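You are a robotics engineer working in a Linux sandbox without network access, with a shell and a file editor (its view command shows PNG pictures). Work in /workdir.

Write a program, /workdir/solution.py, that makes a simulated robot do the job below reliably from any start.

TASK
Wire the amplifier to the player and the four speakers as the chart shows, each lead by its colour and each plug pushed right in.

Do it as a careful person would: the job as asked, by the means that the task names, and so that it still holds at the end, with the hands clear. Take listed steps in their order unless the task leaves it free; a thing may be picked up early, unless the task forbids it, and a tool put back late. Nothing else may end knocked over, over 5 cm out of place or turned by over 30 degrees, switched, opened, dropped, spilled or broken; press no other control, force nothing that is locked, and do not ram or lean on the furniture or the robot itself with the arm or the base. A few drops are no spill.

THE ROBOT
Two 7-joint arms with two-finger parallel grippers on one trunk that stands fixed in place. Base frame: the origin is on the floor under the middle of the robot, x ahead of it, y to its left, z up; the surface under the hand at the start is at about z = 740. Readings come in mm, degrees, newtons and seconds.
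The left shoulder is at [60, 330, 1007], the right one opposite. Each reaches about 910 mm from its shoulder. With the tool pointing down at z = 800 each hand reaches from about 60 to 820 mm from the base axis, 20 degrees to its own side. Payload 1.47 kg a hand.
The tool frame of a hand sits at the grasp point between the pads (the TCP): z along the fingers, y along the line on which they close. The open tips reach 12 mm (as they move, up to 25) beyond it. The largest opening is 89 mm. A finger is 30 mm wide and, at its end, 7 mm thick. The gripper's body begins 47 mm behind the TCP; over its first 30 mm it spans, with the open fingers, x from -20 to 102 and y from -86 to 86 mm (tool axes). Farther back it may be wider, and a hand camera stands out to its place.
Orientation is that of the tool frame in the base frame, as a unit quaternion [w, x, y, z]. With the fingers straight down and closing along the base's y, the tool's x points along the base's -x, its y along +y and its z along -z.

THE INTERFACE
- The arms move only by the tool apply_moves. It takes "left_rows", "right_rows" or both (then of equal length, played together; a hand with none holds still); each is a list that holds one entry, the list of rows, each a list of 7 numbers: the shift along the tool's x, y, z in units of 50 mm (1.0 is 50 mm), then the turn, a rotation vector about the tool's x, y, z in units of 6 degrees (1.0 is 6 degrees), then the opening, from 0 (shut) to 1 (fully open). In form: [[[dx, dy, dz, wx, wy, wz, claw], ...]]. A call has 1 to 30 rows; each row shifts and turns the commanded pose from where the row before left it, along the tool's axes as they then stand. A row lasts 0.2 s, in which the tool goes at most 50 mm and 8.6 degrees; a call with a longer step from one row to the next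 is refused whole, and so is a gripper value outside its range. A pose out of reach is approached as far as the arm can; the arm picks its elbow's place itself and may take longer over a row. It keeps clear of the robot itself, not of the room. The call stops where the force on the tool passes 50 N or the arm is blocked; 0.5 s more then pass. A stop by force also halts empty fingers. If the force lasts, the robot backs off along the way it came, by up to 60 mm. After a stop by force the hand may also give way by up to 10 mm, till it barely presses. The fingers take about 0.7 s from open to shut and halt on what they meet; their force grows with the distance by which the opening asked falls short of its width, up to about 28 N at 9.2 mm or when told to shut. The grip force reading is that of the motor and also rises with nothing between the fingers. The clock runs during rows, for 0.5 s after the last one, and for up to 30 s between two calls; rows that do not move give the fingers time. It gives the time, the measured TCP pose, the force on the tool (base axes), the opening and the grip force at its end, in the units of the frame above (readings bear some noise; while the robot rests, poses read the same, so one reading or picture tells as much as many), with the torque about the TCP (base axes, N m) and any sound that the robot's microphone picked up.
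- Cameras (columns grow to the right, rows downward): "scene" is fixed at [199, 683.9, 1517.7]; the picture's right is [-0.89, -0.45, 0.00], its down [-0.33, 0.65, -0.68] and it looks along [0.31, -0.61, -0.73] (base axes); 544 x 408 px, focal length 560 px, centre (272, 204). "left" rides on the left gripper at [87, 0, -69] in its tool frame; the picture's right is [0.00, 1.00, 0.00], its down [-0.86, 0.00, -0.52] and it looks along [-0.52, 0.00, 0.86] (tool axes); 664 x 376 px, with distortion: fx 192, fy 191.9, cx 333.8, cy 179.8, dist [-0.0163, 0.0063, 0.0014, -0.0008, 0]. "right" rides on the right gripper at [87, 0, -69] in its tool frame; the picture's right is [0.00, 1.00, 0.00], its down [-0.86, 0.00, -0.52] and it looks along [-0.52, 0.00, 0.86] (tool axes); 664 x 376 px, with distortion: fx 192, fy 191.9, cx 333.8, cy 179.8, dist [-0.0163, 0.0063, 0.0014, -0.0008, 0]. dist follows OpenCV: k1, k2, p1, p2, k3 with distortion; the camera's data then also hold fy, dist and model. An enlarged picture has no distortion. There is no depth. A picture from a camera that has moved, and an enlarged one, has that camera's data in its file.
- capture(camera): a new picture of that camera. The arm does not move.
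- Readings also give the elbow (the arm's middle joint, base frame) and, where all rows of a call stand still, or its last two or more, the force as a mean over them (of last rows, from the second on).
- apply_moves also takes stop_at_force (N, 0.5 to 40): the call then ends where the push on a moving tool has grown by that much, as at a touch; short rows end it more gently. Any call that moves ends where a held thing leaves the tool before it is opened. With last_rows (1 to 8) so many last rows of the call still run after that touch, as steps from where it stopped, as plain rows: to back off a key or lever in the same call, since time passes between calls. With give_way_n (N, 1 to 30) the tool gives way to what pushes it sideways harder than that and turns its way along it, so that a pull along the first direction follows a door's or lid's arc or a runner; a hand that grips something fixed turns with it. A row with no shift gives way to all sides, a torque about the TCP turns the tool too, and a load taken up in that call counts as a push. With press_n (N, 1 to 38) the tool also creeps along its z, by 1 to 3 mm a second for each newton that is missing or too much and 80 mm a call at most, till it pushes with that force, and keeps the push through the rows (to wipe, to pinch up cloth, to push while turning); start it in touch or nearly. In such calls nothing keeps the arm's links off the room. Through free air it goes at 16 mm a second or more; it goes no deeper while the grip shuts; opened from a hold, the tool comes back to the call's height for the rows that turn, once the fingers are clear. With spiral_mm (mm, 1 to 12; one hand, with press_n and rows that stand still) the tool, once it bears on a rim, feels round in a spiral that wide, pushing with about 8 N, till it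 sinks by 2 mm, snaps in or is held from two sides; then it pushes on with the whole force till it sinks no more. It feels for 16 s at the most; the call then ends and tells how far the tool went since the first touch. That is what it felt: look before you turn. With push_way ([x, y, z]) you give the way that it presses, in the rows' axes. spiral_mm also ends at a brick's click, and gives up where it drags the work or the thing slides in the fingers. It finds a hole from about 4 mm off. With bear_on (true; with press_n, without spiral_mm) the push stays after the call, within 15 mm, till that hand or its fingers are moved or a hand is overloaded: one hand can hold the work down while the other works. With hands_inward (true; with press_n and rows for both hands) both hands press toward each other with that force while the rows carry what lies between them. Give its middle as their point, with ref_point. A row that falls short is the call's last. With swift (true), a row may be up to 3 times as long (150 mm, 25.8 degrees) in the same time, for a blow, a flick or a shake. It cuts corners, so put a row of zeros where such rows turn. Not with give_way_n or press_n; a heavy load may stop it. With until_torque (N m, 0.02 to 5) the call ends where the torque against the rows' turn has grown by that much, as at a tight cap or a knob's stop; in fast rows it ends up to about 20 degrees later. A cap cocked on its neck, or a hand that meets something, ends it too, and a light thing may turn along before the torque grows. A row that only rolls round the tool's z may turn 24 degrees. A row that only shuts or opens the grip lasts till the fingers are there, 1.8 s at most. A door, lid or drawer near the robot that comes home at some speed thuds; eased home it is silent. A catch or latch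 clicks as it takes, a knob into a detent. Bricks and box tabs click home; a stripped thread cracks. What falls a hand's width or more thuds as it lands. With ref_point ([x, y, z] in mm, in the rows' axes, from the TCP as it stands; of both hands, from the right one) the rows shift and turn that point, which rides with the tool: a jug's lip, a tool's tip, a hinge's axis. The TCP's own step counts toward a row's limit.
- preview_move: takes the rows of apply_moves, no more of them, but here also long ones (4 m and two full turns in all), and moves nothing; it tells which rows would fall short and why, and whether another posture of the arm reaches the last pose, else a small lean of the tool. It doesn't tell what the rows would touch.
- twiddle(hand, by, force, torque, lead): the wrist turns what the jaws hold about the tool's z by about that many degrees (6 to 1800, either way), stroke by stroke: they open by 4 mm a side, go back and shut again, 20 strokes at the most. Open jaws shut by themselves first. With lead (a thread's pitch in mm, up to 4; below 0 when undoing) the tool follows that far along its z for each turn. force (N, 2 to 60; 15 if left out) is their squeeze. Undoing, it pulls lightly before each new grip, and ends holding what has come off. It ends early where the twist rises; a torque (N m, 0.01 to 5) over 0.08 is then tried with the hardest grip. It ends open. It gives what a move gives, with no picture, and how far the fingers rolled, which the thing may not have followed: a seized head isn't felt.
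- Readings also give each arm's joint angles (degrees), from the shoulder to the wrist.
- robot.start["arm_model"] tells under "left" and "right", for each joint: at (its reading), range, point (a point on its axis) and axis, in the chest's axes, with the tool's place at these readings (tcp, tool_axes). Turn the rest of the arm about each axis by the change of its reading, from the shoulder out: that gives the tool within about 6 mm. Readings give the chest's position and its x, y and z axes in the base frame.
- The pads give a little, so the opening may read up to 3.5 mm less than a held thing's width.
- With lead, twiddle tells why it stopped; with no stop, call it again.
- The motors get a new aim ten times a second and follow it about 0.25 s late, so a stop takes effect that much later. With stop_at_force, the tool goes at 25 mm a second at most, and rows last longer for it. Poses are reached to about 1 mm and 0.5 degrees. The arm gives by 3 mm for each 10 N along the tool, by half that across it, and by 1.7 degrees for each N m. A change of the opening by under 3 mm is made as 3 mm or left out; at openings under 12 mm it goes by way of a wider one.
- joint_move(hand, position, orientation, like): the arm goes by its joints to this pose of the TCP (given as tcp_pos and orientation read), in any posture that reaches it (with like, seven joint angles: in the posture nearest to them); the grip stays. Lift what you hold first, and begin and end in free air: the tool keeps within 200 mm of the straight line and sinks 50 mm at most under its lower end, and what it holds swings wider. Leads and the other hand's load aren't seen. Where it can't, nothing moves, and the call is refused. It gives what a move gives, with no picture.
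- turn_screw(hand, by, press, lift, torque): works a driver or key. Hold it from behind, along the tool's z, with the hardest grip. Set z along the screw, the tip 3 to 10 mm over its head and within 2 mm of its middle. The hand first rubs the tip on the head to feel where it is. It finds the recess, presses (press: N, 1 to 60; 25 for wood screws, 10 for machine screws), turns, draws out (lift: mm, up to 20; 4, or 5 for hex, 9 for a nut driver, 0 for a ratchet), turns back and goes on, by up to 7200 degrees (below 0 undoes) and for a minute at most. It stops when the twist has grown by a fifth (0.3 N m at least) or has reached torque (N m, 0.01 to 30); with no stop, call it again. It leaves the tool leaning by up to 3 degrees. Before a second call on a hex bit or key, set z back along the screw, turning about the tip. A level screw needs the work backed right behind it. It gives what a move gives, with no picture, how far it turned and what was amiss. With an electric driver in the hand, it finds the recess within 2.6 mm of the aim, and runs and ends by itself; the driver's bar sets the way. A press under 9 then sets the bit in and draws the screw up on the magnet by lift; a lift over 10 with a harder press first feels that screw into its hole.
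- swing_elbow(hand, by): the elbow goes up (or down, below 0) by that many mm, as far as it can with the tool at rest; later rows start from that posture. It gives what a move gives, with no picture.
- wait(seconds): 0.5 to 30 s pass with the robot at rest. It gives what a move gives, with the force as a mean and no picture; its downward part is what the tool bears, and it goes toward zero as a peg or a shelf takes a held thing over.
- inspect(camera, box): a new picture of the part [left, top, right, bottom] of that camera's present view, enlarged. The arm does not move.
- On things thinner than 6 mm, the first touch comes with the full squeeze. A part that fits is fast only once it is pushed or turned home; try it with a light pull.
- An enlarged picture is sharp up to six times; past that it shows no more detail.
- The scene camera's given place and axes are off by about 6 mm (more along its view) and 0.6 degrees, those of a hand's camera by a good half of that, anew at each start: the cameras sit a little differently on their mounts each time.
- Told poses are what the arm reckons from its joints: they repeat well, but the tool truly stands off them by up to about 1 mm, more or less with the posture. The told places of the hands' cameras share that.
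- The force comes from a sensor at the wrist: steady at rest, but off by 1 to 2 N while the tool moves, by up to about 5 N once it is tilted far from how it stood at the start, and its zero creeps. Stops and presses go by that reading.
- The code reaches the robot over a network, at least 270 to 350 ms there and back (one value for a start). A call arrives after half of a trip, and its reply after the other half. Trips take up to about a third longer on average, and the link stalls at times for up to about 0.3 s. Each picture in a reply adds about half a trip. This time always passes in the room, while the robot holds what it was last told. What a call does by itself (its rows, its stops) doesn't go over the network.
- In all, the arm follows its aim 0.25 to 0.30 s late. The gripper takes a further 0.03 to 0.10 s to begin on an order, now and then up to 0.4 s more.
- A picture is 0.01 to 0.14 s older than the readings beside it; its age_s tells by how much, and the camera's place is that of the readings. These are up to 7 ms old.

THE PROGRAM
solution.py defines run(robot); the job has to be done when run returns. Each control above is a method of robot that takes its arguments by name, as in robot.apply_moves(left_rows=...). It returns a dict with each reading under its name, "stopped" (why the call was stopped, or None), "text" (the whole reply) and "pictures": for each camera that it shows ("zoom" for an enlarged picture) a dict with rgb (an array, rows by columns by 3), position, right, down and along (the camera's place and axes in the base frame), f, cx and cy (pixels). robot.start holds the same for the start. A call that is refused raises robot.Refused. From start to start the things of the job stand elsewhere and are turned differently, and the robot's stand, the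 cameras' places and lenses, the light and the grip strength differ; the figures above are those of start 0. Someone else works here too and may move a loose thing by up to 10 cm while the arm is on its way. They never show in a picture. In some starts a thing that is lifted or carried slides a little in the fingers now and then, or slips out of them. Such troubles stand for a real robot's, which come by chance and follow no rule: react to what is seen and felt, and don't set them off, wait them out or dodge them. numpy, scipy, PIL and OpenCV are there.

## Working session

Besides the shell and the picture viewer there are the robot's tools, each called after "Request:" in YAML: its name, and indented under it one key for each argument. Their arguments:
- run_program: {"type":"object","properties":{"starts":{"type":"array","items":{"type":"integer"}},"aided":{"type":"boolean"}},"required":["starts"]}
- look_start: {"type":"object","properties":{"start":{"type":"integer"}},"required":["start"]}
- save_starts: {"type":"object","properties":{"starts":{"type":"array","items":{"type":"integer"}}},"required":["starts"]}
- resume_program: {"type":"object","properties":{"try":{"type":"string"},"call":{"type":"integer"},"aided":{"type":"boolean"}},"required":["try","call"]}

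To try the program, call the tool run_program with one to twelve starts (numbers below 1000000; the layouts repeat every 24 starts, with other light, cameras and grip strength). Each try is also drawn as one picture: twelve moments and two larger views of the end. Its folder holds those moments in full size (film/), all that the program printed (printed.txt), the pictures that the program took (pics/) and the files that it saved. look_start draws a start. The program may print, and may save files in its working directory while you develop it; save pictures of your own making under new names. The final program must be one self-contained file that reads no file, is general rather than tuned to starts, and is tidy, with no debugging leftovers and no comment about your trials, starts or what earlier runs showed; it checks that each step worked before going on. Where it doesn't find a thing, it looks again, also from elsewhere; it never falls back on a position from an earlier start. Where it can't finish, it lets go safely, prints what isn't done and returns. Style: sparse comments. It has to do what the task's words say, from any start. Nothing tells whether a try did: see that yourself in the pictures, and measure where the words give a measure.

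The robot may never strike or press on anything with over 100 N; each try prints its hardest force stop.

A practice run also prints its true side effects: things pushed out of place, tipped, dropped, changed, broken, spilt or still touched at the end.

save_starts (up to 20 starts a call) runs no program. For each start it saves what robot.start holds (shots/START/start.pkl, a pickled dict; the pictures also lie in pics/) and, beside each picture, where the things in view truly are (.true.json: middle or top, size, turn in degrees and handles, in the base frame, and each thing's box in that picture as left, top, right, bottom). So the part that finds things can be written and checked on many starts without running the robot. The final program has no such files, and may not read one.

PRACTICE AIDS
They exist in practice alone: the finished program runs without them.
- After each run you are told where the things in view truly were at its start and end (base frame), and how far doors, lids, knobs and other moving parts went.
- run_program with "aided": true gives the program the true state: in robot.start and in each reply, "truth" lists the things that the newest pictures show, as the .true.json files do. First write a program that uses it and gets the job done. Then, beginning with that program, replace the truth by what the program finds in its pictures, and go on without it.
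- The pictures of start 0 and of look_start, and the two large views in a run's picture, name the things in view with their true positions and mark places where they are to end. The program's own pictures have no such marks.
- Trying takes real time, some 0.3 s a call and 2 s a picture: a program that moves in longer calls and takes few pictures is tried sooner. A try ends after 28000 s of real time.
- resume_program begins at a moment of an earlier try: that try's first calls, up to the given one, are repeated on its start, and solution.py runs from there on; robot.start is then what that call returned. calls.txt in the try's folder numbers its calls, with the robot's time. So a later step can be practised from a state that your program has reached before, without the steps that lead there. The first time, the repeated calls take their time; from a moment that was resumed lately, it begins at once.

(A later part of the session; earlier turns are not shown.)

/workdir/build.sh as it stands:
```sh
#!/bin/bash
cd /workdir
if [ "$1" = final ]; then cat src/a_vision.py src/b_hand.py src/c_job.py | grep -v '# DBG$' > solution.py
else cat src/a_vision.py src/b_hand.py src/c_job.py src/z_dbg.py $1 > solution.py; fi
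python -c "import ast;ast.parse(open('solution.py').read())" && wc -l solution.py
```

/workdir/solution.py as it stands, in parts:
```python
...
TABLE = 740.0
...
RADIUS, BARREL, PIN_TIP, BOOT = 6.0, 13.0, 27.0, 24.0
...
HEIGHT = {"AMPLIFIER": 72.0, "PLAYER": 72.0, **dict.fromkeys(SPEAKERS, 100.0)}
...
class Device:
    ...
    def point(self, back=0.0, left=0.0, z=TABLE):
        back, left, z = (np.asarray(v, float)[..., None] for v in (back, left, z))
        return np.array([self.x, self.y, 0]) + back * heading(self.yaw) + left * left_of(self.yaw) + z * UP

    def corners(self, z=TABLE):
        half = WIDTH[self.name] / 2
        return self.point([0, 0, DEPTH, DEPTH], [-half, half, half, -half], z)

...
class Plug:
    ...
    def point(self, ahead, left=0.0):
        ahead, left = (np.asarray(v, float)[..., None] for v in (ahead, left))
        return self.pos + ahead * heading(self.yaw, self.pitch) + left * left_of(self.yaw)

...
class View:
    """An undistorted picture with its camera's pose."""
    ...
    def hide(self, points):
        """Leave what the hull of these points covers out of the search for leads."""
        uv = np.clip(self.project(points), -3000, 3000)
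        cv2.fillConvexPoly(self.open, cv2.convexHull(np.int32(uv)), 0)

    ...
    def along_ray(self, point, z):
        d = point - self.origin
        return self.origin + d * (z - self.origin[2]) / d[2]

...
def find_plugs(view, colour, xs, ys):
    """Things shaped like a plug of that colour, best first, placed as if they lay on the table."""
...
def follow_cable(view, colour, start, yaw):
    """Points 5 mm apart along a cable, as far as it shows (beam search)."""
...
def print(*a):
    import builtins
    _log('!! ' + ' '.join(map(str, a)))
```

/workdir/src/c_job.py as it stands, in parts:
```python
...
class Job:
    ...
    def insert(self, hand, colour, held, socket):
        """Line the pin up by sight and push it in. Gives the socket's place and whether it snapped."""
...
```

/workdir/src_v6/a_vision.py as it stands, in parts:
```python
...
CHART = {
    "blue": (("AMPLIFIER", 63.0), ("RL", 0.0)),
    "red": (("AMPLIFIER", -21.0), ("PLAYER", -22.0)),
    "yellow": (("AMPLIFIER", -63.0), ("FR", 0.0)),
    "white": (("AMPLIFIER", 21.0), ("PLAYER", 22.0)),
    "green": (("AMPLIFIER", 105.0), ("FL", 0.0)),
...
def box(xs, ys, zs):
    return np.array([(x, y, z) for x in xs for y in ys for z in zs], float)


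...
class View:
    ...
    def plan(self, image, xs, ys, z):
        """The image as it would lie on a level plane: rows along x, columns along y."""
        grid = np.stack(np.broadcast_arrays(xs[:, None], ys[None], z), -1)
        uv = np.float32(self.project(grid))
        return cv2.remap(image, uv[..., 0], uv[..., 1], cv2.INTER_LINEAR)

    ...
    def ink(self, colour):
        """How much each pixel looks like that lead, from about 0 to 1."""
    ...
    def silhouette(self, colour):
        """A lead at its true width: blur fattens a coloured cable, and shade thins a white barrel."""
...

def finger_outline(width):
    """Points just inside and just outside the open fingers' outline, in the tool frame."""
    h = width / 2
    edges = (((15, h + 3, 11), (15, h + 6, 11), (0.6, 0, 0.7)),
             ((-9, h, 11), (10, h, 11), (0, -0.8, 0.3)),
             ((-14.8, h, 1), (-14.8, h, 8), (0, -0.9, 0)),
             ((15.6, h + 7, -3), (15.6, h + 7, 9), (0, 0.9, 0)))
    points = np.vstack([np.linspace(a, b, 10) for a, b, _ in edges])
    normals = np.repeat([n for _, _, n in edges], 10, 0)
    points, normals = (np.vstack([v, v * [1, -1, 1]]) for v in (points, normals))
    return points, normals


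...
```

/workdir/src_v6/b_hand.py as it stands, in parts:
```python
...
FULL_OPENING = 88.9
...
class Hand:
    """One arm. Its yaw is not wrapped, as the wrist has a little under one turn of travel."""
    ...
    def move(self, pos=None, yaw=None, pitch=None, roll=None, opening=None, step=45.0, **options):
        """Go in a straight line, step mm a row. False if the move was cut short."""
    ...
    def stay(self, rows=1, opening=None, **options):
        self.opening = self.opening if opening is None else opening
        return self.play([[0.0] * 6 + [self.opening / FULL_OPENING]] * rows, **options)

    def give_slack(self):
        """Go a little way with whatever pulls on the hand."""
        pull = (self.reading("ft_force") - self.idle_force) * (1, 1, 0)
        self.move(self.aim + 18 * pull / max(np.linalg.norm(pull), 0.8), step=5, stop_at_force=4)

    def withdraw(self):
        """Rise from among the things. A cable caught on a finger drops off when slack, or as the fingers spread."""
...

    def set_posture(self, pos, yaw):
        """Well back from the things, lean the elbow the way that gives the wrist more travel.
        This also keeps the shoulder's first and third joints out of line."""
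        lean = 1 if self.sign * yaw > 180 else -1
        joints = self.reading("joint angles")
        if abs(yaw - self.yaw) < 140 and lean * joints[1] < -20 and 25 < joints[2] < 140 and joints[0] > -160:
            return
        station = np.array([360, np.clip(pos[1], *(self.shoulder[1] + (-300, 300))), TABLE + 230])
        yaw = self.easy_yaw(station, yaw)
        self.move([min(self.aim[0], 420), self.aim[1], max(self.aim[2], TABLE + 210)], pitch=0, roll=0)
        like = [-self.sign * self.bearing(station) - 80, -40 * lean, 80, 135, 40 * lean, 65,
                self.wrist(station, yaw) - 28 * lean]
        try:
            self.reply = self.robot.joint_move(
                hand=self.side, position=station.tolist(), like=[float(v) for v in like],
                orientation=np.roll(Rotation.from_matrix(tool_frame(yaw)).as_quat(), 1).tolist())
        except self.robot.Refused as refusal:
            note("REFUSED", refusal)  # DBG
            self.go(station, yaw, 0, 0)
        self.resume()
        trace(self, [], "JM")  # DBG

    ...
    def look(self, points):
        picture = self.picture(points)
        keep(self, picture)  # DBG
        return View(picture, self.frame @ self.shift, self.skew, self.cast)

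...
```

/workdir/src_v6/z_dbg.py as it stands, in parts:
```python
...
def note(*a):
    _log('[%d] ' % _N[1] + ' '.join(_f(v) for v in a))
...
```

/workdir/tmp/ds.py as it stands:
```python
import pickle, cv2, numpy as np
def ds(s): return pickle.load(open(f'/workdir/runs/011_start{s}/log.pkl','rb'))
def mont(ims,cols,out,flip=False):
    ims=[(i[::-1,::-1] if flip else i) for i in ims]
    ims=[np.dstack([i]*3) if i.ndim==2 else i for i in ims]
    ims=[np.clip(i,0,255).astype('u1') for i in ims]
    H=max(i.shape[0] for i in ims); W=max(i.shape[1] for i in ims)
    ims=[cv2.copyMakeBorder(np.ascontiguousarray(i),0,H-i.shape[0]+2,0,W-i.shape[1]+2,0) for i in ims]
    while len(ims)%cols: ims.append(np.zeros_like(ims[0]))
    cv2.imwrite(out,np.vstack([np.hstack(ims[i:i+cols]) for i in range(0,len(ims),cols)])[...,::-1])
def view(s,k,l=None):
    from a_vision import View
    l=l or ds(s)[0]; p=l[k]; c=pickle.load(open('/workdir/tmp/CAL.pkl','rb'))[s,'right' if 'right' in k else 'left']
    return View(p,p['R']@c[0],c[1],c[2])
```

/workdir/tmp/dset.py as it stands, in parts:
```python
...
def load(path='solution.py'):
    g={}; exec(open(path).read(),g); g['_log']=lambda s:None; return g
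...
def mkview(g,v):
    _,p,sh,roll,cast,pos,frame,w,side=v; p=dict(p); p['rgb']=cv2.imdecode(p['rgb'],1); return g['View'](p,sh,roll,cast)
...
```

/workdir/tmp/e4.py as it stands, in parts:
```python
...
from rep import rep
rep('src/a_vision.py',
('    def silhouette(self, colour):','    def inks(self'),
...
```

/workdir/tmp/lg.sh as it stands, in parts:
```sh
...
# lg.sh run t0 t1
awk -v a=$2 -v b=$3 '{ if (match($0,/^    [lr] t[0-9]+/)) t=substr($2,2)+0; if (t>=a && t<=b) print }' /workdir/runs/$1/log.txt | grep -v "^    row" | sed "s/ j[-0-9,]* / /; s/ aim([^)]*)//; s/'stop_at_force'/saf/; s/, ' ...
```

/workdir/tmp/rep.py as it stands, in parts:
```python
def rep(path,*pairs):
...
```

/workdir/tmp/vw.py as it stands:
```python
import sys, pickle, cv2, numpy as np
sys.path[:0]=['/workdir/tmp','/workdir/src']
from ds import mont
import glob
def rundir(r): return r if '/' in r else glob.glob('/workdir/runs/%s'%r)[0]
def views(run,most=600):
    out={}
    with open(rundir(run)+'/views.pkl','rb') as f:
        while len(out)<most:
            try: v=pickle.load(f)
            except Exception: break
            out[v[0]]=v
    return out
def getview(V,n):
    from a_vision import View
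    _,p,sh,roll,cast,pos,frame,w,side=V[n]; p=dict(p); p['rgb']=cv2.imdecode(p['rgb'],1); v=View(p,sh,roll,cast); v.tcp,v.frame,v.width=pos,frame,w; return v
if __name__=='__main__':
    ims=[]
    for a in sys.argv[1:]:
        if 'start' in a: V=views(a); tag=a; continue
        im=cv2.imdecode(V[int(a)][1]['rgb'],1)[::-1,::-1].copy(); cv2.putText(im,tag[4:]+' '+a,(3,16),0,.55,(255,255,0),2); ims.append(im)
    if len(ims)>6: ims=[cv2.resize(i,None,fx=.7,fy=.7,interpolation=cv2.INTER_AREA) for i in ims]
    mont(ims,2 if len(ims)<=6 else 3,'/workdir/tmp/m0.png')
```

```bash
cd /workdir && cat > tmp/k_hook.py <<'E'

def run(robot):
    from PIL import Image as _I
    def snap(tag):
        s = robot.capture(camera='scene')['pictures']['scene']
        r = robot.wait(seconds=0.5)
        d = (np.array(r['right_tcp_pos']) - s['position'])
        u, v = (s['f'] * d @ s[k] / (d @ s['along']) + s[c] for k, c in (('right', 'cx'), ('down', 'cy')))
        z = robot.inspect(camera='scene', box=[int(max(u - 80, 0)), int(max(v - 60, 0)), int(max(u - 80, 0) + 160), int(max(v - 60, 0) + 120)])['pictures']['zoom']
        _I.fromarray(z['rgb']).save(f'k_{tag}_s.png')
        _I.fromarray(robot.capture(camera='right')['pictures']['right']['rgb'][::-1, ::-1]).save(f'k_{tag}_h.png')
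        note(tag, r['right_ft_force'], r['right_grip_width'])
    snap('a')
    robot.apply_moves(right_rows=[[[0, 0, 0, 0, 0, 0, 1]]])
    snap('b')
    robot.apply_moves(right_rows=[[[0, 0.6, -0.6, 0, 0, 0, 1]]])
    snap('c')
E
sed -i "s/s\['f'\] \* d @ s\[k\] \/ (d @ s\['along'\])/s['f'] * (d @ s[k]) \/ (d @ s['along'])/" tmp/k_hook.py; ./build.sh tmp/k_hook.py
```

```text
1540 solution.py
```

Request:
resume_program:
  try: "027_start115"
  call: 404

```text
start 115: the program ran to its end; ended at 949 s after 14 calls; force stops 0; side effects: wi yellow lead is still touched; picture: runs/028_start115/film.png
truly, at the start (base frame, mm): white audio lead middle [433.0, 240.0, 743.0]; white jack plug middle [453.0, 142.0, 746.0], turned -179.0 degrees; white jack plug middle [417.0, 142.0, 746.0], turned -179.0 degrees; red audio lead middle [533.0, -60.0, 743.0]; red jack plug middle [529.0, 42.0, 746.0], turned 30.0 degrees; red jack plug middle [498.0, 24.0, 746.0], turned -150.0 degrees; green audio lead middle [320.0, 242.0, 743.0]; green jack plug middle [369.0, 156.0, 746.0], turned -161.0 degrees; green jack plug middle [335.0, 144.0, 746.0], turned -161.0 degrees; blue audio lead middle [536.0, 305.0, 743.0]; blue jack plug middle [540.0, 207.0, 746.0], turned 173.0 degrees; blue jack plug middle [504.0, 212.0, 746.0], turned 173.0 degrees; yellow audio lead middle [420.0, -150.0, 745.0]; yellow jack plug middle [441.0, -41.0, 746.0], turned -3.0 degrees; yellow jack plug middle [412.0, -37.0, 746.0], turned -6.0 degrees; purple audio lead middle [406.0, -54.0, 742.0]
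truly, at the end (base frame, mm): white audio lead middle [433.0, 240.0, 743.0]; white jack plug middle [453.0, 142.0, 746.0], turned 1.0 degrees; white jack plug middle [417.0, 142.0, 746.0], turned -179.0 degrees; red audio lead middle [506.0, 12.0, 770.0]; red jack plug middle [574.0, 116.0, 785.0], turned -90.0 degrees; red jack plug middle [574.0, -88.0, 785.0], turned -89.0 degrees; green audio lead middle [320.0, 242.0, 743.0]; green jack plug middle [369.0, 156.0, 746.0], turned -161.0 degrees; green jack plug middle [335.0, 144.0, 746.0], turned -161.0 degrees; blue audio lead middle [485.0, 263.0, 766.0]; blue jack plug middle [574.0, 329.0, 785.0], turned 91.0 degrees; blue jack plug middle [574.0, 200.0, 785.0], turned 90.0 degrees; yellow audio lead middle [426.0, -190.0, 855.0]; yellow jack plug middle [568.0, -187.0, 785.0], turned 90.0 degrees; yellow jack plug middle [413.0, -196.0, 811.0], turned 100.0 degrees; purple audio lead middle [409.0, -55.0, 742.0]
```

```bash
cd /workdir && cat runs/028_start115/log.txt; python -c "
import cv2,numpy as np
ims=[[cv2.resize(cv2.imread(f'runs/028_start115/k_{t}_{k}.png'),(544,408) if k=='s' else (720,408)) for k in 'sh'] for t in 'abc']
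cv2.imwrite('tmp/m0.png',np.vstack([np.hstack(r) for r in ims]))"
```

```text
[0] a (1.70,0.80,0.10) 12.3
[0] b (0.80,1.00,0.20) 88.8
[0] c (1.60,1.10,0.10) 88.8
```

View /workdir/tmp/m0.png

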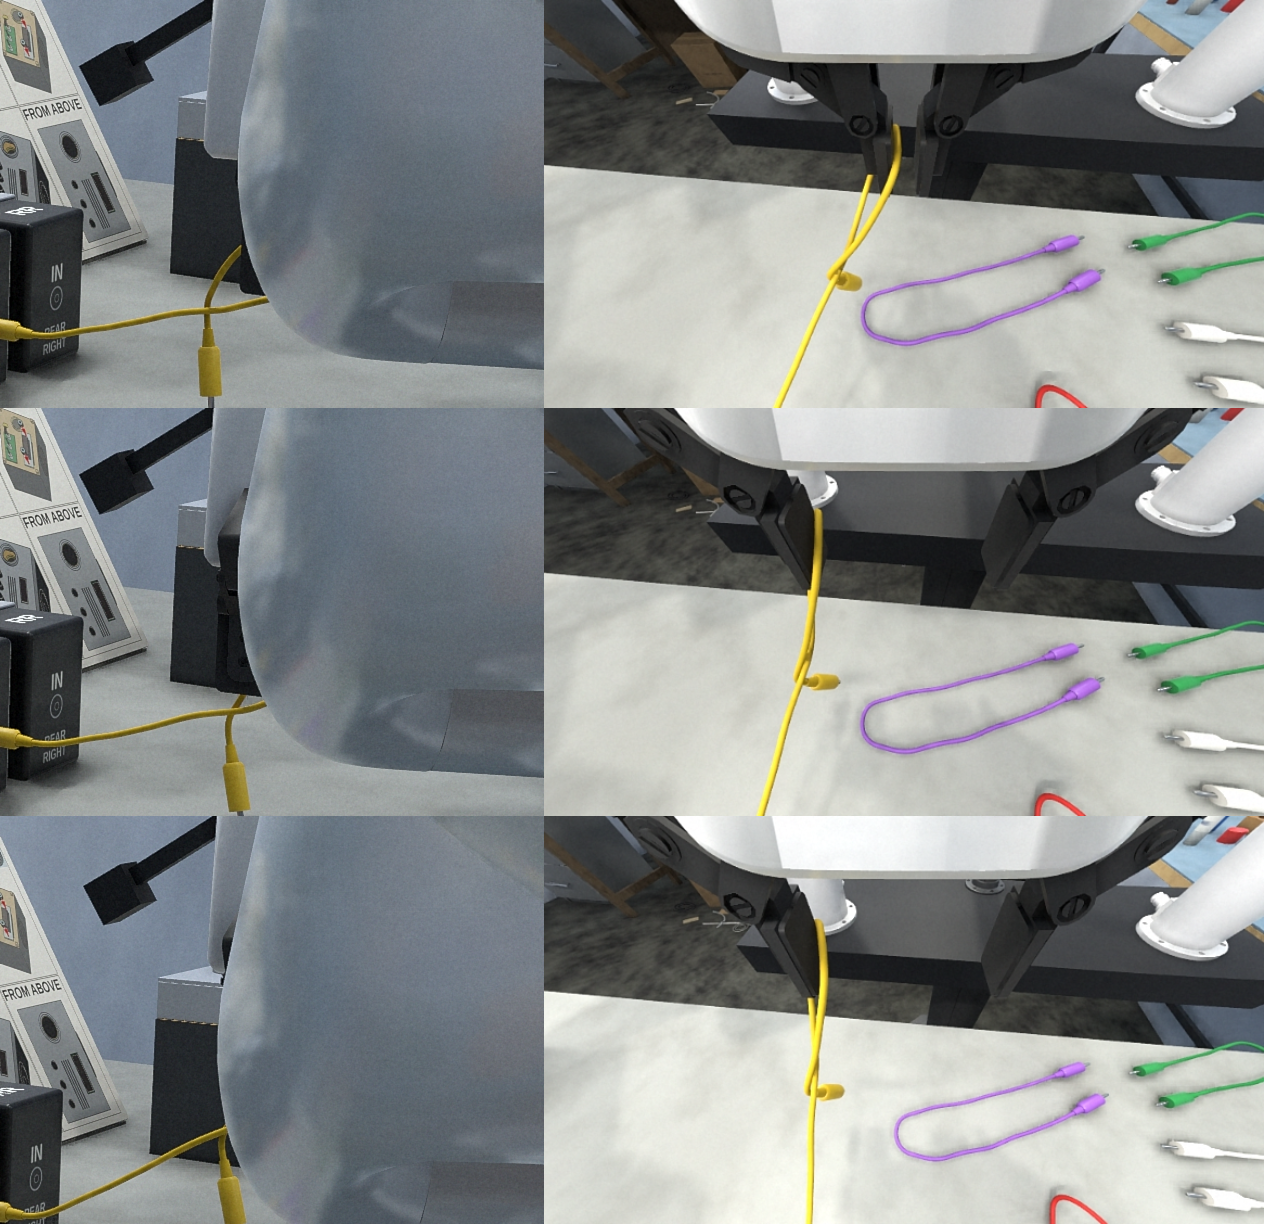

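```bash
cd /workdir && python tmp/sm.py '027_start115' -f | cut -c1-220 | head -16; awk '/sight/{n++} n==5' runs/027_start115/log.txt | head -16 | sed "s/ j[-0-9,]* / /; s/ aim([^)]*)//" | cut -c1-420
```

```text
== 027_start115
   cal0.51 cal0.66 push:AMP push:RL push:PLA push:FR push:RR
  [135] blue S v9 ((539.9,208.9,745.8),-96.4,-6.2,0.77) g1.25 l (262.1,14,12,0,18) (direct) z0.00 h23.4/11.2 LAY0.92
  [186] blue S v15 ((508.1,162.0,749.0),-5.6,-9.1,0.74) g2.01 l (-5.6,0,-16,0,23) () z0.04 h21.0/11.6 LAY0.55
  [239] blue S v21 ((507.7,188.6,746.2),6.4,-2.05,0.78) g0.00 l (6.2,0,12,0,23) (direct) z0.00 h20.6/11.6 s-0.60 d8.7 d14.7 R(T,0.00)
  [288] blue S v29 ((546.3,246.5,745.2),15.3,-0.54,0.82) g0.07 l (15.2,0,8,0,23) (direct) z0.00 h20.1/11.2 s-0.40 d1.83 SPIRAL10.5 d14.7 R(T,0.00)
  [363] red S v37 ((530.6,40.1,745.6),119.6,-4.9,0.83) g1.52 r (-239.8,-9,8,0,18) (direct) z0.23 h22.1/11.6 LAY1.35
  [424] red S v43 ((485.8,14.5,745.6),92.9,-3.9,0.83) g0.39 r (-266.0,0,12,0,23) (direct) z0.00 h21.4/12.0 s-0.40 d11.0 d15.4 R(T,0.00)
  [492] red S v51 ((450.0,33.8,746.3),109.3,-3.0,0.78) g0.00 l (108.5,0,12,0,23) (direct) z0.00 h21.5/11.2 s-0.20 d2.87 SPIRAL8.6 d16.2 R(T,0.00)
  [551] yellow S v59 ((440.7,-42.8,745.6),86.5,-2.10,0.83) g1.70 r (-272.7,0,16,0,23) (direct,crowded) z0.49 h22.3/11.6 LAY1.17
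  [612] yellow S v65 ((400.5,-47.7,745.3),85.5,-3.4,0.82) g1.73 r (-273.5,0,12,0,23) (direct,crowded) z0.59 h23.0/11.2 LAY1.40
  [671] yellow S v71 ((442.3,30.6,745.1),74.7,-1.30,0.80) g0.25 r (-285.3,0,12,0,23) (direct) z0.00 h20.8/11.2 s-0.60 d2.69 SPIRAL20.6 d22.8 d24.5 R(F,None) !!the yellow plug did not stay in(v73) R(F,None) R(F,None)
  [784] yellow SSSSSSS v89 ((319.1,-36.0,745.5),134.3,-2.95,0.81) g0.25 r (-225.4,0,12,0,23) (direct) z0.00 h20.9/11.2 s-0.20 d9.9 d14.7 R(T,-0.20)
  [880] yellow SS v98 ((542.9,-153.5,745.7),81.3,-3.1,0.80) g6.1 r (-277.9,-14,-22,0,18) () z3.12 TUG0.80/100.0 pull(-0.49,(363.1,-112.2,742.0)) <thud> !!not found: FR(v113) !!not found: FR(v126) !!not found: FR(v139) !!
  [1295] yellow SSSSSSS !!no loose yellow plug in sight(v159) !!not found: FR(v172) !!not found: FR(v185) !!not found: FR(v198) !!not found: FR(v211) R(F,None) !!not found: FR(v225) !!not found: FR(v238) !!not found: FR(
  [2040] yellow SSSSSSS !!no loose yellow plug in sight(v271) !!not found: FR(v284) !!not found: FR(v297) !!not found: FR(v310) !!not found: FR(v323) R(F,None) !!not found: FR(v337) !!not found: FR(v350) !!not found: FR(
[713] sight (-0.97,-0.99,0.00) 0.47 slip -0.60 0.84
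    r t715 n2 yaw-360/0/0 at(541.2,-185.2,805.6) F(0.70,0.30,-0.30) T(-0.04,0.10,0.00) w11.2  
    r t718 n10 yaw-360/0/0 at(548.2,-184.3,802.1) F(-10.3,0.40,-1.00) T(-0.05,0.25,0.00) w11.2 {'press_n': 10, 'push_way': [-1, 0, 0]} 
[718] depth 2.69
    r t720 n1 yaw-360/-1/0 at(545.2,-184.9,805.4) F(0.80,0.40,-0.30) T(-0.06,0.12,-0.01) w11.2  
    r t730 n5 yaw-360/-1/0 at(567.0,-185.8,803.8) F(0.20,-0.10,0.00) T(0.00,0.12,0.00) w11.2 {'press_n': 12, 'push_way': [-1, 0, 0], 'spiral_mm': 5} ['the right tool went since the first touch: [18.3, -1.2, 0.1]', 'stopped in row 5 (right hand): it sank and bears again, or is held from two sides; the commanded pose is now the measured one']
[730] spiral 20.6
    r t733 n9 yaw-360/-3/0 at(569.1,-185.6,801.9) F(-18.9,-0.50,1.20) T(-0.10,0.23,-0.02) w11.2 {'press_n': 20, 'push_way': [-1, 0, 0], 'give_way_n': 1.5, 'ref_point': [-12.094912089938916, 0.0, 20.847135147646767]} 
[732] depth 22.8 -3.1
    r t735 n9 yaw-360/-3/0 at(569.7,-185.7,801.2) F(-25.3,-0.40,-0.70) T(-0.09,0.49,0.04) w11.2 {'press_n': 26, 'push_way': [-1, 0, 0], 'give_way_n': 1.5, 'ref_point': [-12.094912089938916, 0.0, 20.847135147646767]} 
[735] depth 24.5 -0.34
    r t737 n6 yaw-360/-0/0 at(569.0,-186.7,806.7) F(-1.30,0.00,-0.90) T(-0.05,0.19,0.00) w11.2 {'press_n': 1, 'push_way': [-1, 0, 0], 'give_way_n': 1} 
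    r t739 n1 yaw-360/2/1 at(569.8,-186.7,807.4) F(-1.00,-1.00,-0.20) T(-0.06,0.14,-0.02) w24.1  
    r t743 n15 yaw-360/2/1 at(568.6,-187.6,879.1) F(0.70,0.30,-0.10) T(-0.05,0.10,-0.01) w24.1 {'stop_at_force': 2.5} 
    r t745 n1 yaw-360/2/1 at(568.6,-187.5,879.1) F(0.60,0.30,-0.20) T(-0.04,0.08,-0.01) w88.8  
    view 73
```

```bash
cd /workdir && cat runs/02[4-7]_*/log.txt | grep "spiral " | awk '{print $3}' | sort -n | tr '\n' ' '; echo; cat runs/02[4-7]_*/log.txt | grep "out of reach" | sed "s/ F(.*w[0-9.]* j/ j/; s/{.*}//; s/hand out of reach, approached as far as the arm can//" | cut -c1-230 | head -30; python tmp/vw.py 027_start110 124 133 134 135
```

```text
4.6 5.1 5.9 5.9 6.5 6.6 6.8 6.9 6.9 7.1 7.3 7.3 7.4 7.8 7.8 7.9 8.0 8.5 8.6 9.0 9.1 9.3 9.3 10.5 10.9 10.9 12.7 13.2 13.6 14.4 14.5 20.6 
    l t1792 n16 aim(287.3,239.0,767.0) yaw360/0/0 at(287.9,238.7,790.7) j-16,-31,49,172,40,36,175  ["left : row 11 (row 11: the arm would meet the robot's body; short by 3.0 mm and 0.0 degrees)"]
    l t1222 n16 aim(292.0,231.6,767.2) yaw360/0/0 at(292.1,231.8,784.5) j-19,-28,54,170,42,35,175  ["left : row 13 (row 13: the arm would meet the robot's body; short by 4.0 mm and 0.0 degrees)"]
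    l t1241 n18 aim(226.8,182.8,789.3) yaw-41/9/0 at(226.5,182.2,823.1) j-124,48,156,180,-26,42,-163  ["left : row 12 (row 12: the arm would meet the robot's body; short by 4.0 mm and 0.0 degrees)"]
    l t1278 n18 aim(227.4,182.3,789.6) yaw-41/8/0 at(226.7,182.4,813.2) j-126,45,159,181,-24,38,-165  ["left : row 14 (row 14: the arm would meet the robot's body; short by 4.0 mm and 0.0 degrees)"]
    r t1595 n3 aim(184.1,273.5,878.0) yaw-175/0/0 at(175.2,241.8,878.8) j37,38,53,95,-34,64,80  ['right : row 1 (row 1: the arm would meet the other arm; short by 10.0 mm and 4.0 degrees)']
    l t1646 n19 aim(227.0,270.7,787.5) yaw-3/0/0 at(227.5,270.6,868.5) j-91,114,124,170,-60,119,-103  ["left : row 3 (row 3: the arm would meet the robot's body; short by 5.0 mm and 0.0 degrees)"]
    l t1693 n5 aim(182.1,355.1,878.0) yaw170/0/0 at(198.6,354.9,887.3) j-154,93,147,177,-33,96,14  ["left : row 5 (row 5: the arm would meet the robot's body; short by 19.0 mm and 0.0 degrees)"]
    l t1739 n5 aim(182.1,353.1,878.0) yaw170/0/0 at(200.6,353.2,886.7) j-153,93,146,177,-34,95,15  ["left : row 5 (row 5: the arm would meet the robot's body; short by 20.0 mm and 0.0 degrees)"]
    l t1787 n19 aim(227.8,267.4,787.5) yaw1/0/0 at(228.3,267.0,868.2) j-91,112,124,170,-60,117,-99  ["left : row 3 (row 3: the arm would meet the robot's body; short by 5.0 mm and 0.0 degrees)"]
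```

View /workdir/tmp/m0.png

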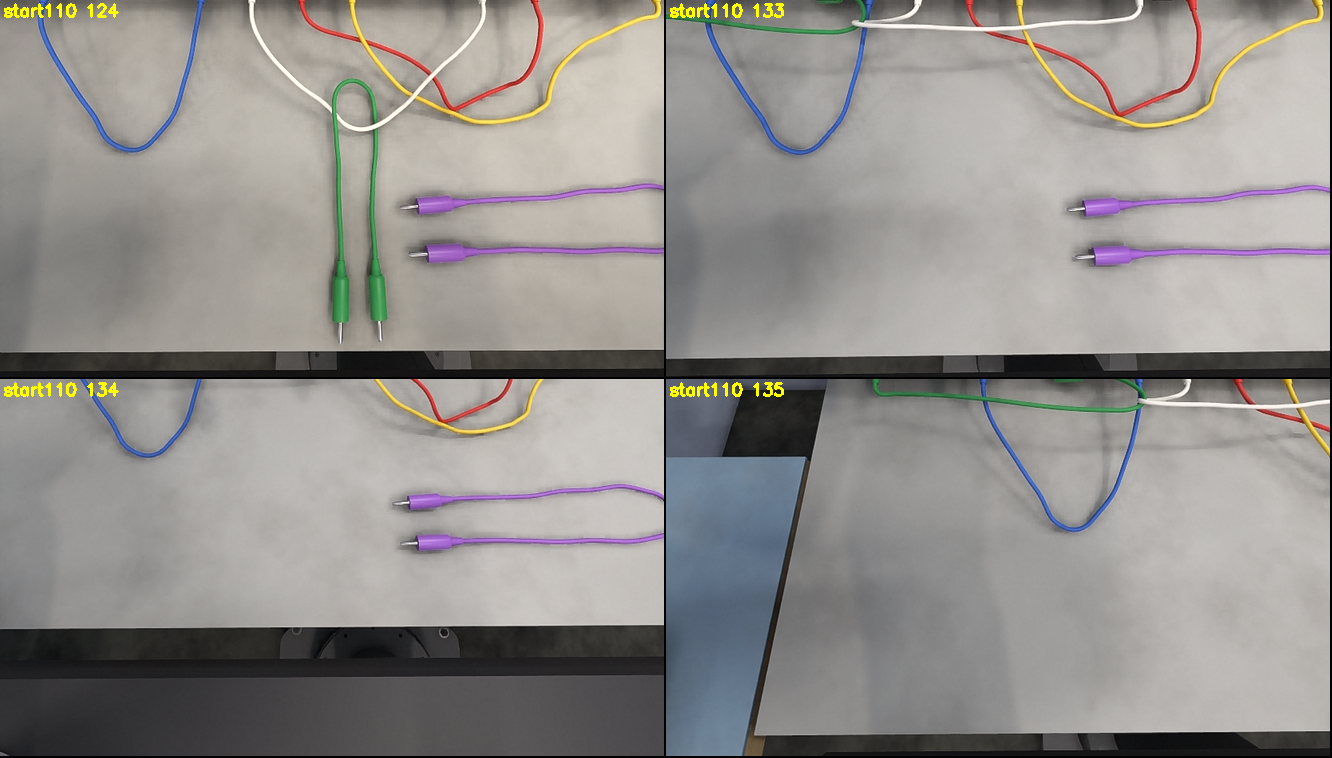

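```bash
cd /workdir && cat tmp/dset.py | head -60; cat > tmp/t110.py <<'E'
import sys; sys.path[:0]=['/workdir/tmp','/workdir']
from vw import *
import solution as S
from solution import *
V=views('027_start110',170)
def gv(n):
    _,p,sh,roll,cast,pos,frame,w,side=V[n]; p=dict(p); p['rgb']=cv2.imdecode(p['rgb'],1); return S.View(p,sh,roll,cast)
devs=[Device('FL',484.2,425.5,0),Device('RL',484,333,0),Device('AMPLIFIER',485,143,0)]
for n in (133,135,163):
    v=gv(n)
    d=np.array([0,(v.grey.shape[0]-1-v.centre[1])/v.f,1])@v.axes.T
    print(n,'top edge x',v.along_ray(v.origin+d,TABLE), v.origin)
    for d in devs: v.hide(np.vstack([d.corners(), d.corners(TABLE + HEIGHT[d.name])]))
    print([(p.pos,p.yaw,round(p.score,2)) for p in find_plugs(v,'green',np.arange(136.,510),np.arange(100.,500))])
    st=Plug(np.array([484.2-23,425.5,785]),0)
    s=v.along_ray(st.point(-BOOT),TABLE+2); print(s)
    print(np.round(follow_cable(v,'green',s,180)[::4,:2]).tolist())
E
python tmp/t110.py; grep -n "locate" runs/027_start110/log.txt | tail -3; grep -B3 -A3 "view 163" runs/027_start110/log.txt | cut -c1-200
```

```text
import sys,pickle,time,re,os,numpy as np,cv2
sys.path[:0]=['/workdir/tmp','/workdir/src']; os.chdir('/workdir')
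cv2.setNumThreads(1)
from ds import mont
def load(path='solution.py'):
    g={}; exec(open(path).read(),g); g['_log']=lambda s:None; return g
_start=pickle.load(open('shots/0/start.pkl','rb'))
def mkjob(g,s):
    class R: start=_start; Refused=KeyError
    job=g['Job'](R); job.devices={k:g['Device'](**v) for k,v in s['devices'].items()}; job.backed_at=dict(s['backed']); job.seated=set(s['seated']); return job
def mkview(g,v):
    _,p,sh,roll,cast,pos,frame,w,side=v; p=dict(p); p['rgb']=cv2.imdecode(p['rgb'],1); return g['View'](p,sh,roll,cast)
def crop(g,view,p,text=''):
    pts=p.strip(np.arange(38,-50,-1.0),np.arange(22,-23,-1.0))
    im=np.dstack([view.sample(view.rgb[...,k],pts) for k in range(3)]); im=np.uint8(np.clip(im*150/np.percentile(view.grey,75),0,255)).copy()
    im=cv2.resize(im,None,fx=1.3,fy=1.3); cv2.putText(im,text,(0,9),0,.33,(255,255,0),1); return im
804:[1191] locate FL (484.2,425.5,0.04) 0.95
1441:[1774] locate RR (485.3,-273.7,0.19) 0.92
1496:[1864] locate AMPLIFIER (486.5,139.4,0.30) 0.90
    view 162
[1372] search green ()
    l t1378 n14 aim(366.0,425.5,960.0) yaw9/-10/0 at(364.9,424.8,959.7) F(-0.30,-0.30,0.60) T(0.06,-0.06,-0.03) w88.5 j-95,88,123,130,-57,120,-127  
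    view 163
[1378] stretch inf None None
!! Setback: no free stretch of the green cable shows
    l t1382 n9 aim(396.4,75.7,1060.0) yaw0/22/0 at(396.2,73.8,1060.0) F(0.40,0.00,0.50) T(0.00,0.09,-0.04) w88.8 j-54,53,128,125,-62,92,-95  
```

```bash
cd /workdir && cat log.txt | cut -c1-400; rm -f log.txt
```

```text
!! 133 top edge x [481.84108472  86.77192322 740.        ] [ 295.11278144   88.62818925 1038.14635058]
!! []
!! [461.33524976 482.72179217 742.        ]
!! [[461.0, 483.0]]
!! 135 top edge x [481.04150127 316.12669898 740.        ] [ 295.23950475  315.56015531 1038.32631424]
!! []
!! [461.29659381 444.16135911 742.        ]
!! [[461.0, 444.0]]
!! 163 top edge x [513.54960514 445.13014802 740.        ] [ 295.68079953  410.04947815 1038.63250371]
!! []
!! [461.19268836 428.11942941 742.        ]
!! [[461.0, 428.0]]
```

```bash
cd /workdir && cat > tmp/t110.py <<'E'
from dset import *
from vw import views
g=load(); Device=g['Device']; TABLE=740
V=views('027_start110',170)
devs=[Device('FL',484.2,425.5,0),Device('RL',484,333,0),Device('AMPLIFIER',486.5,139.4,0.3)]
v=mkview(g,V[163])
ink0=v.ink('green')
for d in devs: v.hide(np.vstack([d.corners(), d.corners(TABLE + g['HEIGHT'][d.name])]))
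xs,ys=np.arange(520.,400,-0.3),np.arange(470.,170,-0.3)
ims=[v.plan(np.uint8(v.rgb),xs,ys,746)]+[np.uint8(np.dstack([v.plan(np.float32(a),xs,ys,746)]*3)*255) for a in (ink0,v.silhouette('green')*0.8+0.2*v.open)]
cv2.imwrite('tmp/m0.png',np.vstack(ims)[...,::-1])
E
python tmp/t110.py
```

```text
(no output)
```

View /workdir/tmp/m0.png

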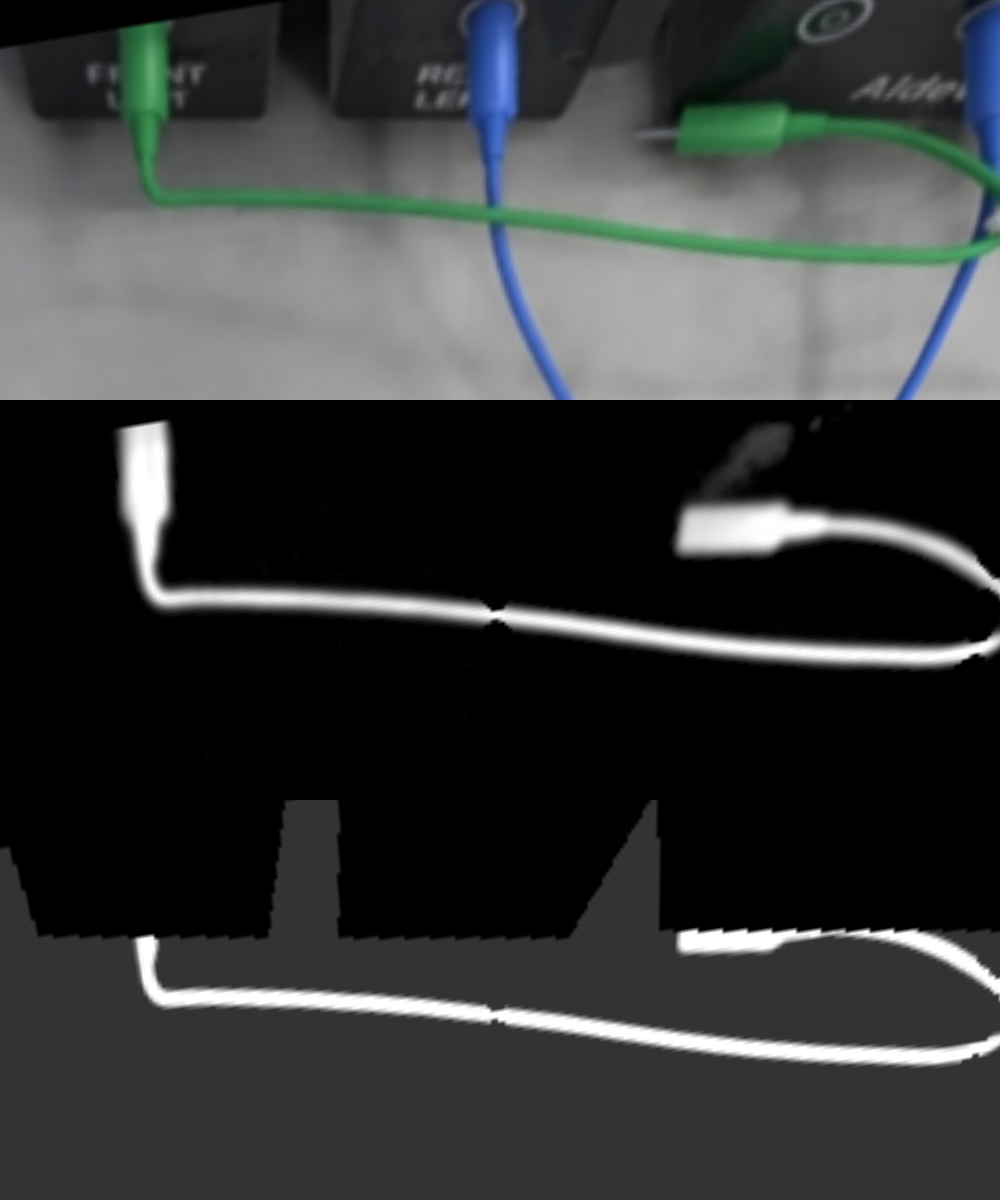

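```bash
cd /workdir && cat tmp/rep.py && python - <<'E'
import sys; sys.path.insert(0,'tmp')
from rep import rep
rep('src/a_vision.py',
'''def finger_outline(width):''',
'''def stirred(before, after):
    """The share of a picture in which a lead has come or gone, the camera being at rest."""
    changed = np.zeros(before.grey.shape, bool)
    for colour in CHART:
        a, b = before.ink(colour), after.ink(colour)
        changed |= (a > 0.75) & (maximum_filter(b, 5) < 0.25) | (b > 0.75) & (maximum_filter(a, 5) < 0.25)
    return (changed * before.open * after.open).mean()


def finger_outline(width):''')
rep('src/b_hand.py',
'''    def set_posture(self, pos, yaw):''',
'''    def trails_lead(self):
        """Whether a lead hangs on a finger: it then moves as the fingers spread."""
        views = []
        for opening in (24, FULL_OPENING):
            if abs(self.width - opening) > 14:
                self.stay(opening=opening)
            views.append(self.look(self.pos + box((-50, 40), (-75, 75), [45]) @ self.frame.T))
            for side in (1, -1):
                finger = box((-18, 18), (self.width / 2 - 2, self.width / 2 + 14), (28, -30))
                link = box((-18, 18), (self.width / 2 + 42,), (-20, -50))
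                views[-1].hide(self.pos + np.vstack([finger, link]) * (1, side, 1) @ self.frame.T)
        note("stirred", 1000 * stirred(*views))  # DBG
        return stirred(*views) > 0.0004

    def set_posture(self, pos, yaw):''')
E
cat > tmp/k_hook.py <<'E'

class _R:
    def __init__(self, robot):
        self.r = robot
        pics = {k: robot.capture(camera=k)['pictures'][k] for k in ('left', 'right')}
        self.start = dict(robot.wait(seconds=0.5), pictures=pics, arm_model={'left': {'point': [[60.0, 330.0, 0.0]]}, 'right': {'point': [[60.0, -330.0, 0.0]]}})
    def __getattr__(self, k): return getattr(self.r, k)
def run(robot):
    h = Hand(_R(robot), 'right'); h.idle_force = np.array([0.8, 0.9, 0.3]); h.opening = 12.3
    h.shift = np.array(SHIFT)
    h.trails_lead(); h.trails_lead()
    h.give_slack(); h.trails_lead()
    h.stay(opening=40)
    h.move([h.aim[0], h.aim[1], 770], step=5, stop_at_force=2.5)
    h.withdraw(); h.trails_lead()
    h.stay(opening=40)
    h.move([h.aim[0] + 30, h.aim[1] - 8, 770], step=5, stop_at_force=2.5)
    h.withdraw(); h.trails_lead()
E
grep calibrated runs/027_start115/log.txt
```

```text
def rep(path,*pairs):
    s=open(path).read()
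    for a,b in zip(pairs[::2],pairs[1::2]):
        if isinstance(a,tuple):
            i=s.index(a[0]); j=s.index(a[1],i) if a[1] else len(s); s=s[:i]+b+s[j:]
        else:
            assert s.count(a)==1,(s.count(a),a); s=s.replace(a,b)
    open(path,'w').write(s)
[8] calibrated right ((-2.79,1.26,-2.54),(0,0,-0.07),(1.01,1.02,0.98),0.51)
[20] calibrated left ((2.78,-1.35,-1.33),(0,0,-0.28),(0.98,1.01,1.01),0.66)
```

```bash
cd /workdir && sed -i 's/SHIFT/(-2.79,1.26,-2.54)/' tmp/k_hook.py && ./build.sh tmp/k_hook.py
```

```text
1564 solution.py
```

Request:
resume_program:
  try: "027_start115"
  call: 404

```text
start 115: the program ran to its end; ended at 988 s after 31 calls; force stops 0; side effects: none; picture: runs/029_start115/film.png
truly, at the start (base frame, mm): white audio lead middle [433.0, 240.0, 743.0]; white jack plug middle [453.0, 142.0, 746.0], turned -179.0 degrees; white jack plug middle [417.0, 142.0, 746.0], turned -179.0 degrees; red audio lead middle [533.0, -60.0, 743.0]; red jack plug middle [529.0, 42.0, 746.0], turned 30.0 degrees; red jack plug middle [498.0, 24.0, 746.0], turned -150.0 degrees; green audio lead middle [320.0, 242.0, 743.0]; green jack plug middle [369.0, 156.0, 746.0], turned -161.0 degrees; green jack plug middle [335.0, 144.0, 746.0], turned -161.0 degrees; blue audio lead middle [536.0, 305.0, 743.0]; blue jack plug middle [540.0, 207.0, 746.0], turned 173.0 degrees; blue jack plug middle [504.0, 212.0, 746.0], turned 173.0 degrees; yellow audio lead middle [420.0, -150.0, 745.0]; yellow jack plug middle [441.0, -41.0, 746.0], turned -3.0 degrees; yellow jack plug middle [412.0, -37.0, 746.0], turned -6.0 degrees; purple audio lead middle [406.0, -54.0, 742.0]
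truly, at the end (base frame, mm): white audio lead middle [433.0, 240.0, 743.0]; white jack plug middle [453.0, 142.0, 746.0], turned 1.0 degrees; white jack plug middle [417.0, 142.0, 746.0], turned -179.0 degrees; red audio lead middle [506.0, 12.0, 770.0]; red jack plug middle [574.0, 116.0, 785.0], turned -90.0 degrees; red jack plug middle [574.0, -88.0, 785.0], turned -89.0 degrees; green audio lead middle [320.0, 242.0, 743.0]; green jack plug middle [369.0, 156.0, 746.0], turned -161.0 degrees; green jack plug middle [335.0, 144.0, 746.0], turned -161.0 degrees; blue audio lead middle [485.0, 263.0, 766.0]; blue jack plug middle [574.0, 329.0, 785.0], turned 91.0 degrees; blue jack plug middle [574.0, 200.0, 785.0], turned 90.0 degrees; yellow audio lead middle [461.0, -111.0, 765.0]; yellow jack plug middle [574.0, -185.0, 785.0], turned 90.0 degrees; yellow jack plug middle [424.0, -155.0, 749.0], turned 79.0 degrees; purple audio lead middle [409.0, -55.0, 742.0]
```

```bash
cd /workdir && sed "s/ j[-0-9,]* / /; s/ aim([^)]*)//" runs/029_start115/log.txt | grep -v view | cut -c1-150; python tmp/vw.py 029_start115 1 2 3 4 5 6 7 8 9 10
```

```text
    r t941 n1 yaw-174/0/0 at(363.5,-112.0,877.6) F(0.80,1.10,0.20) T(-0.14,0.08,0.01) w88.8  
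[940] stirred 48.8
    r t943 n1 yaw-174/0/0 at(363.7,-111.9,877.3) F(1.30,0.80,0.20) T(-0.13,0.12,0.01) w24.1  
    r t945 n1 yaw-174/0/0 at(363.9,-112.0,877.1) F(1.00,1.00,0.40) T(-0.14,0.11,0.02) w88.8  
[945] stirred 47.9
    r t947 n2 yaw-174/0/0 at(368.1,-109.7,877.0) F(1.00,0.80,0.50) T(-0.12,0.12,0.00) w88.8 {'stop_at_force': 4} 
    r t949 n1 yaw-174/0/0 at(368.2,-109.9,877.0) F(1.00,0.80,0.50) T(-0.13,0.10,0.00) w23.7  
    r t952 n1 yaw-174/0/0 at(368.2,-109.8,877.0) F(0.90,0.90,0.50) T(-0.13,0.12,0.01) w88.8  
[951] stirred 49.1
    r t954 n1 yaw-174/0/0 at(368.3,-109.9,876.9) F(1.00,0.90,0.70) T(-0.14,0.12,0.00) w40.4  
    r t959 n22 yaw-174/0/0 at(368.0,-110.3,769.3) F(0.60,0.70,0.70) T(-0.11,0.09,0.00) w40.4 {'stop_at_force': 2.5} 
    r t964 n22 yaw-174/0/0 at(368.0,-109.7,877.8) F(1.00,1.20,0.80) T(-0.17,0.15,0.00) w40.4 {'stop_at_force': 2.5} 
    r t966 n1 yaw-174/0/0 at(368.1,-109.9,877.5) F(0.90,1.00,0.70) T(-0.14,0.14,-0.01) w88.8  
    r t967 n1 yaw-174/0/0 at(368.1,-109.9,877.5) F(0.90,1.10,0.70) T(-0.16,0.14,-0.01) w24.1  
    r t969 n1 yaw-174/0/0 at(368.1,-109.8,877.5) F(0.90,1.00,0.60) T(-0.15,0.14,-0.01) w88.4  
[969] stirred 0.00
    r t972 n1 yaw-174/0/0 at(368.1,-109.9,877.5) F(0.80,1.00,0.60) T(-0.15,0.13,-0.01) w40.0  
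    r t977 n23 yaw-174/0/0 at(398.6,-118.5,769.0) F(1.00,1.00,0.60) T(-0.14,0.15,0.00) w40.0 {'stop_at_force': 2.5} 
    r t982 n22 yaw-174/0/0 at(399.5,-118.4,877.5) F(1.00,1.00,0.70) T(-0.14,0.15,0.00) w40.0 {'stop_at_force': 2.5} 
    r t984 n1 yaw-174/0/0 at(399.5,-118.4,877.4) F(1.10,1.00,0.70) T(-0.14,0.15,0.00) w88.8  
    r t985 n1 yaw-174/0/0 at(399.5,-118.4,877.4) F(1.10,1.00,0.80) T(-0.14,0.16,0.00) w24.1  
    r t988 n1 yaw-174/0/0 at(399.5,-118.4,877.4) F(1.00,1.10,0.60) T(-0.16,0.15,0.00) w88.8  
[987] stirred 0.00
```

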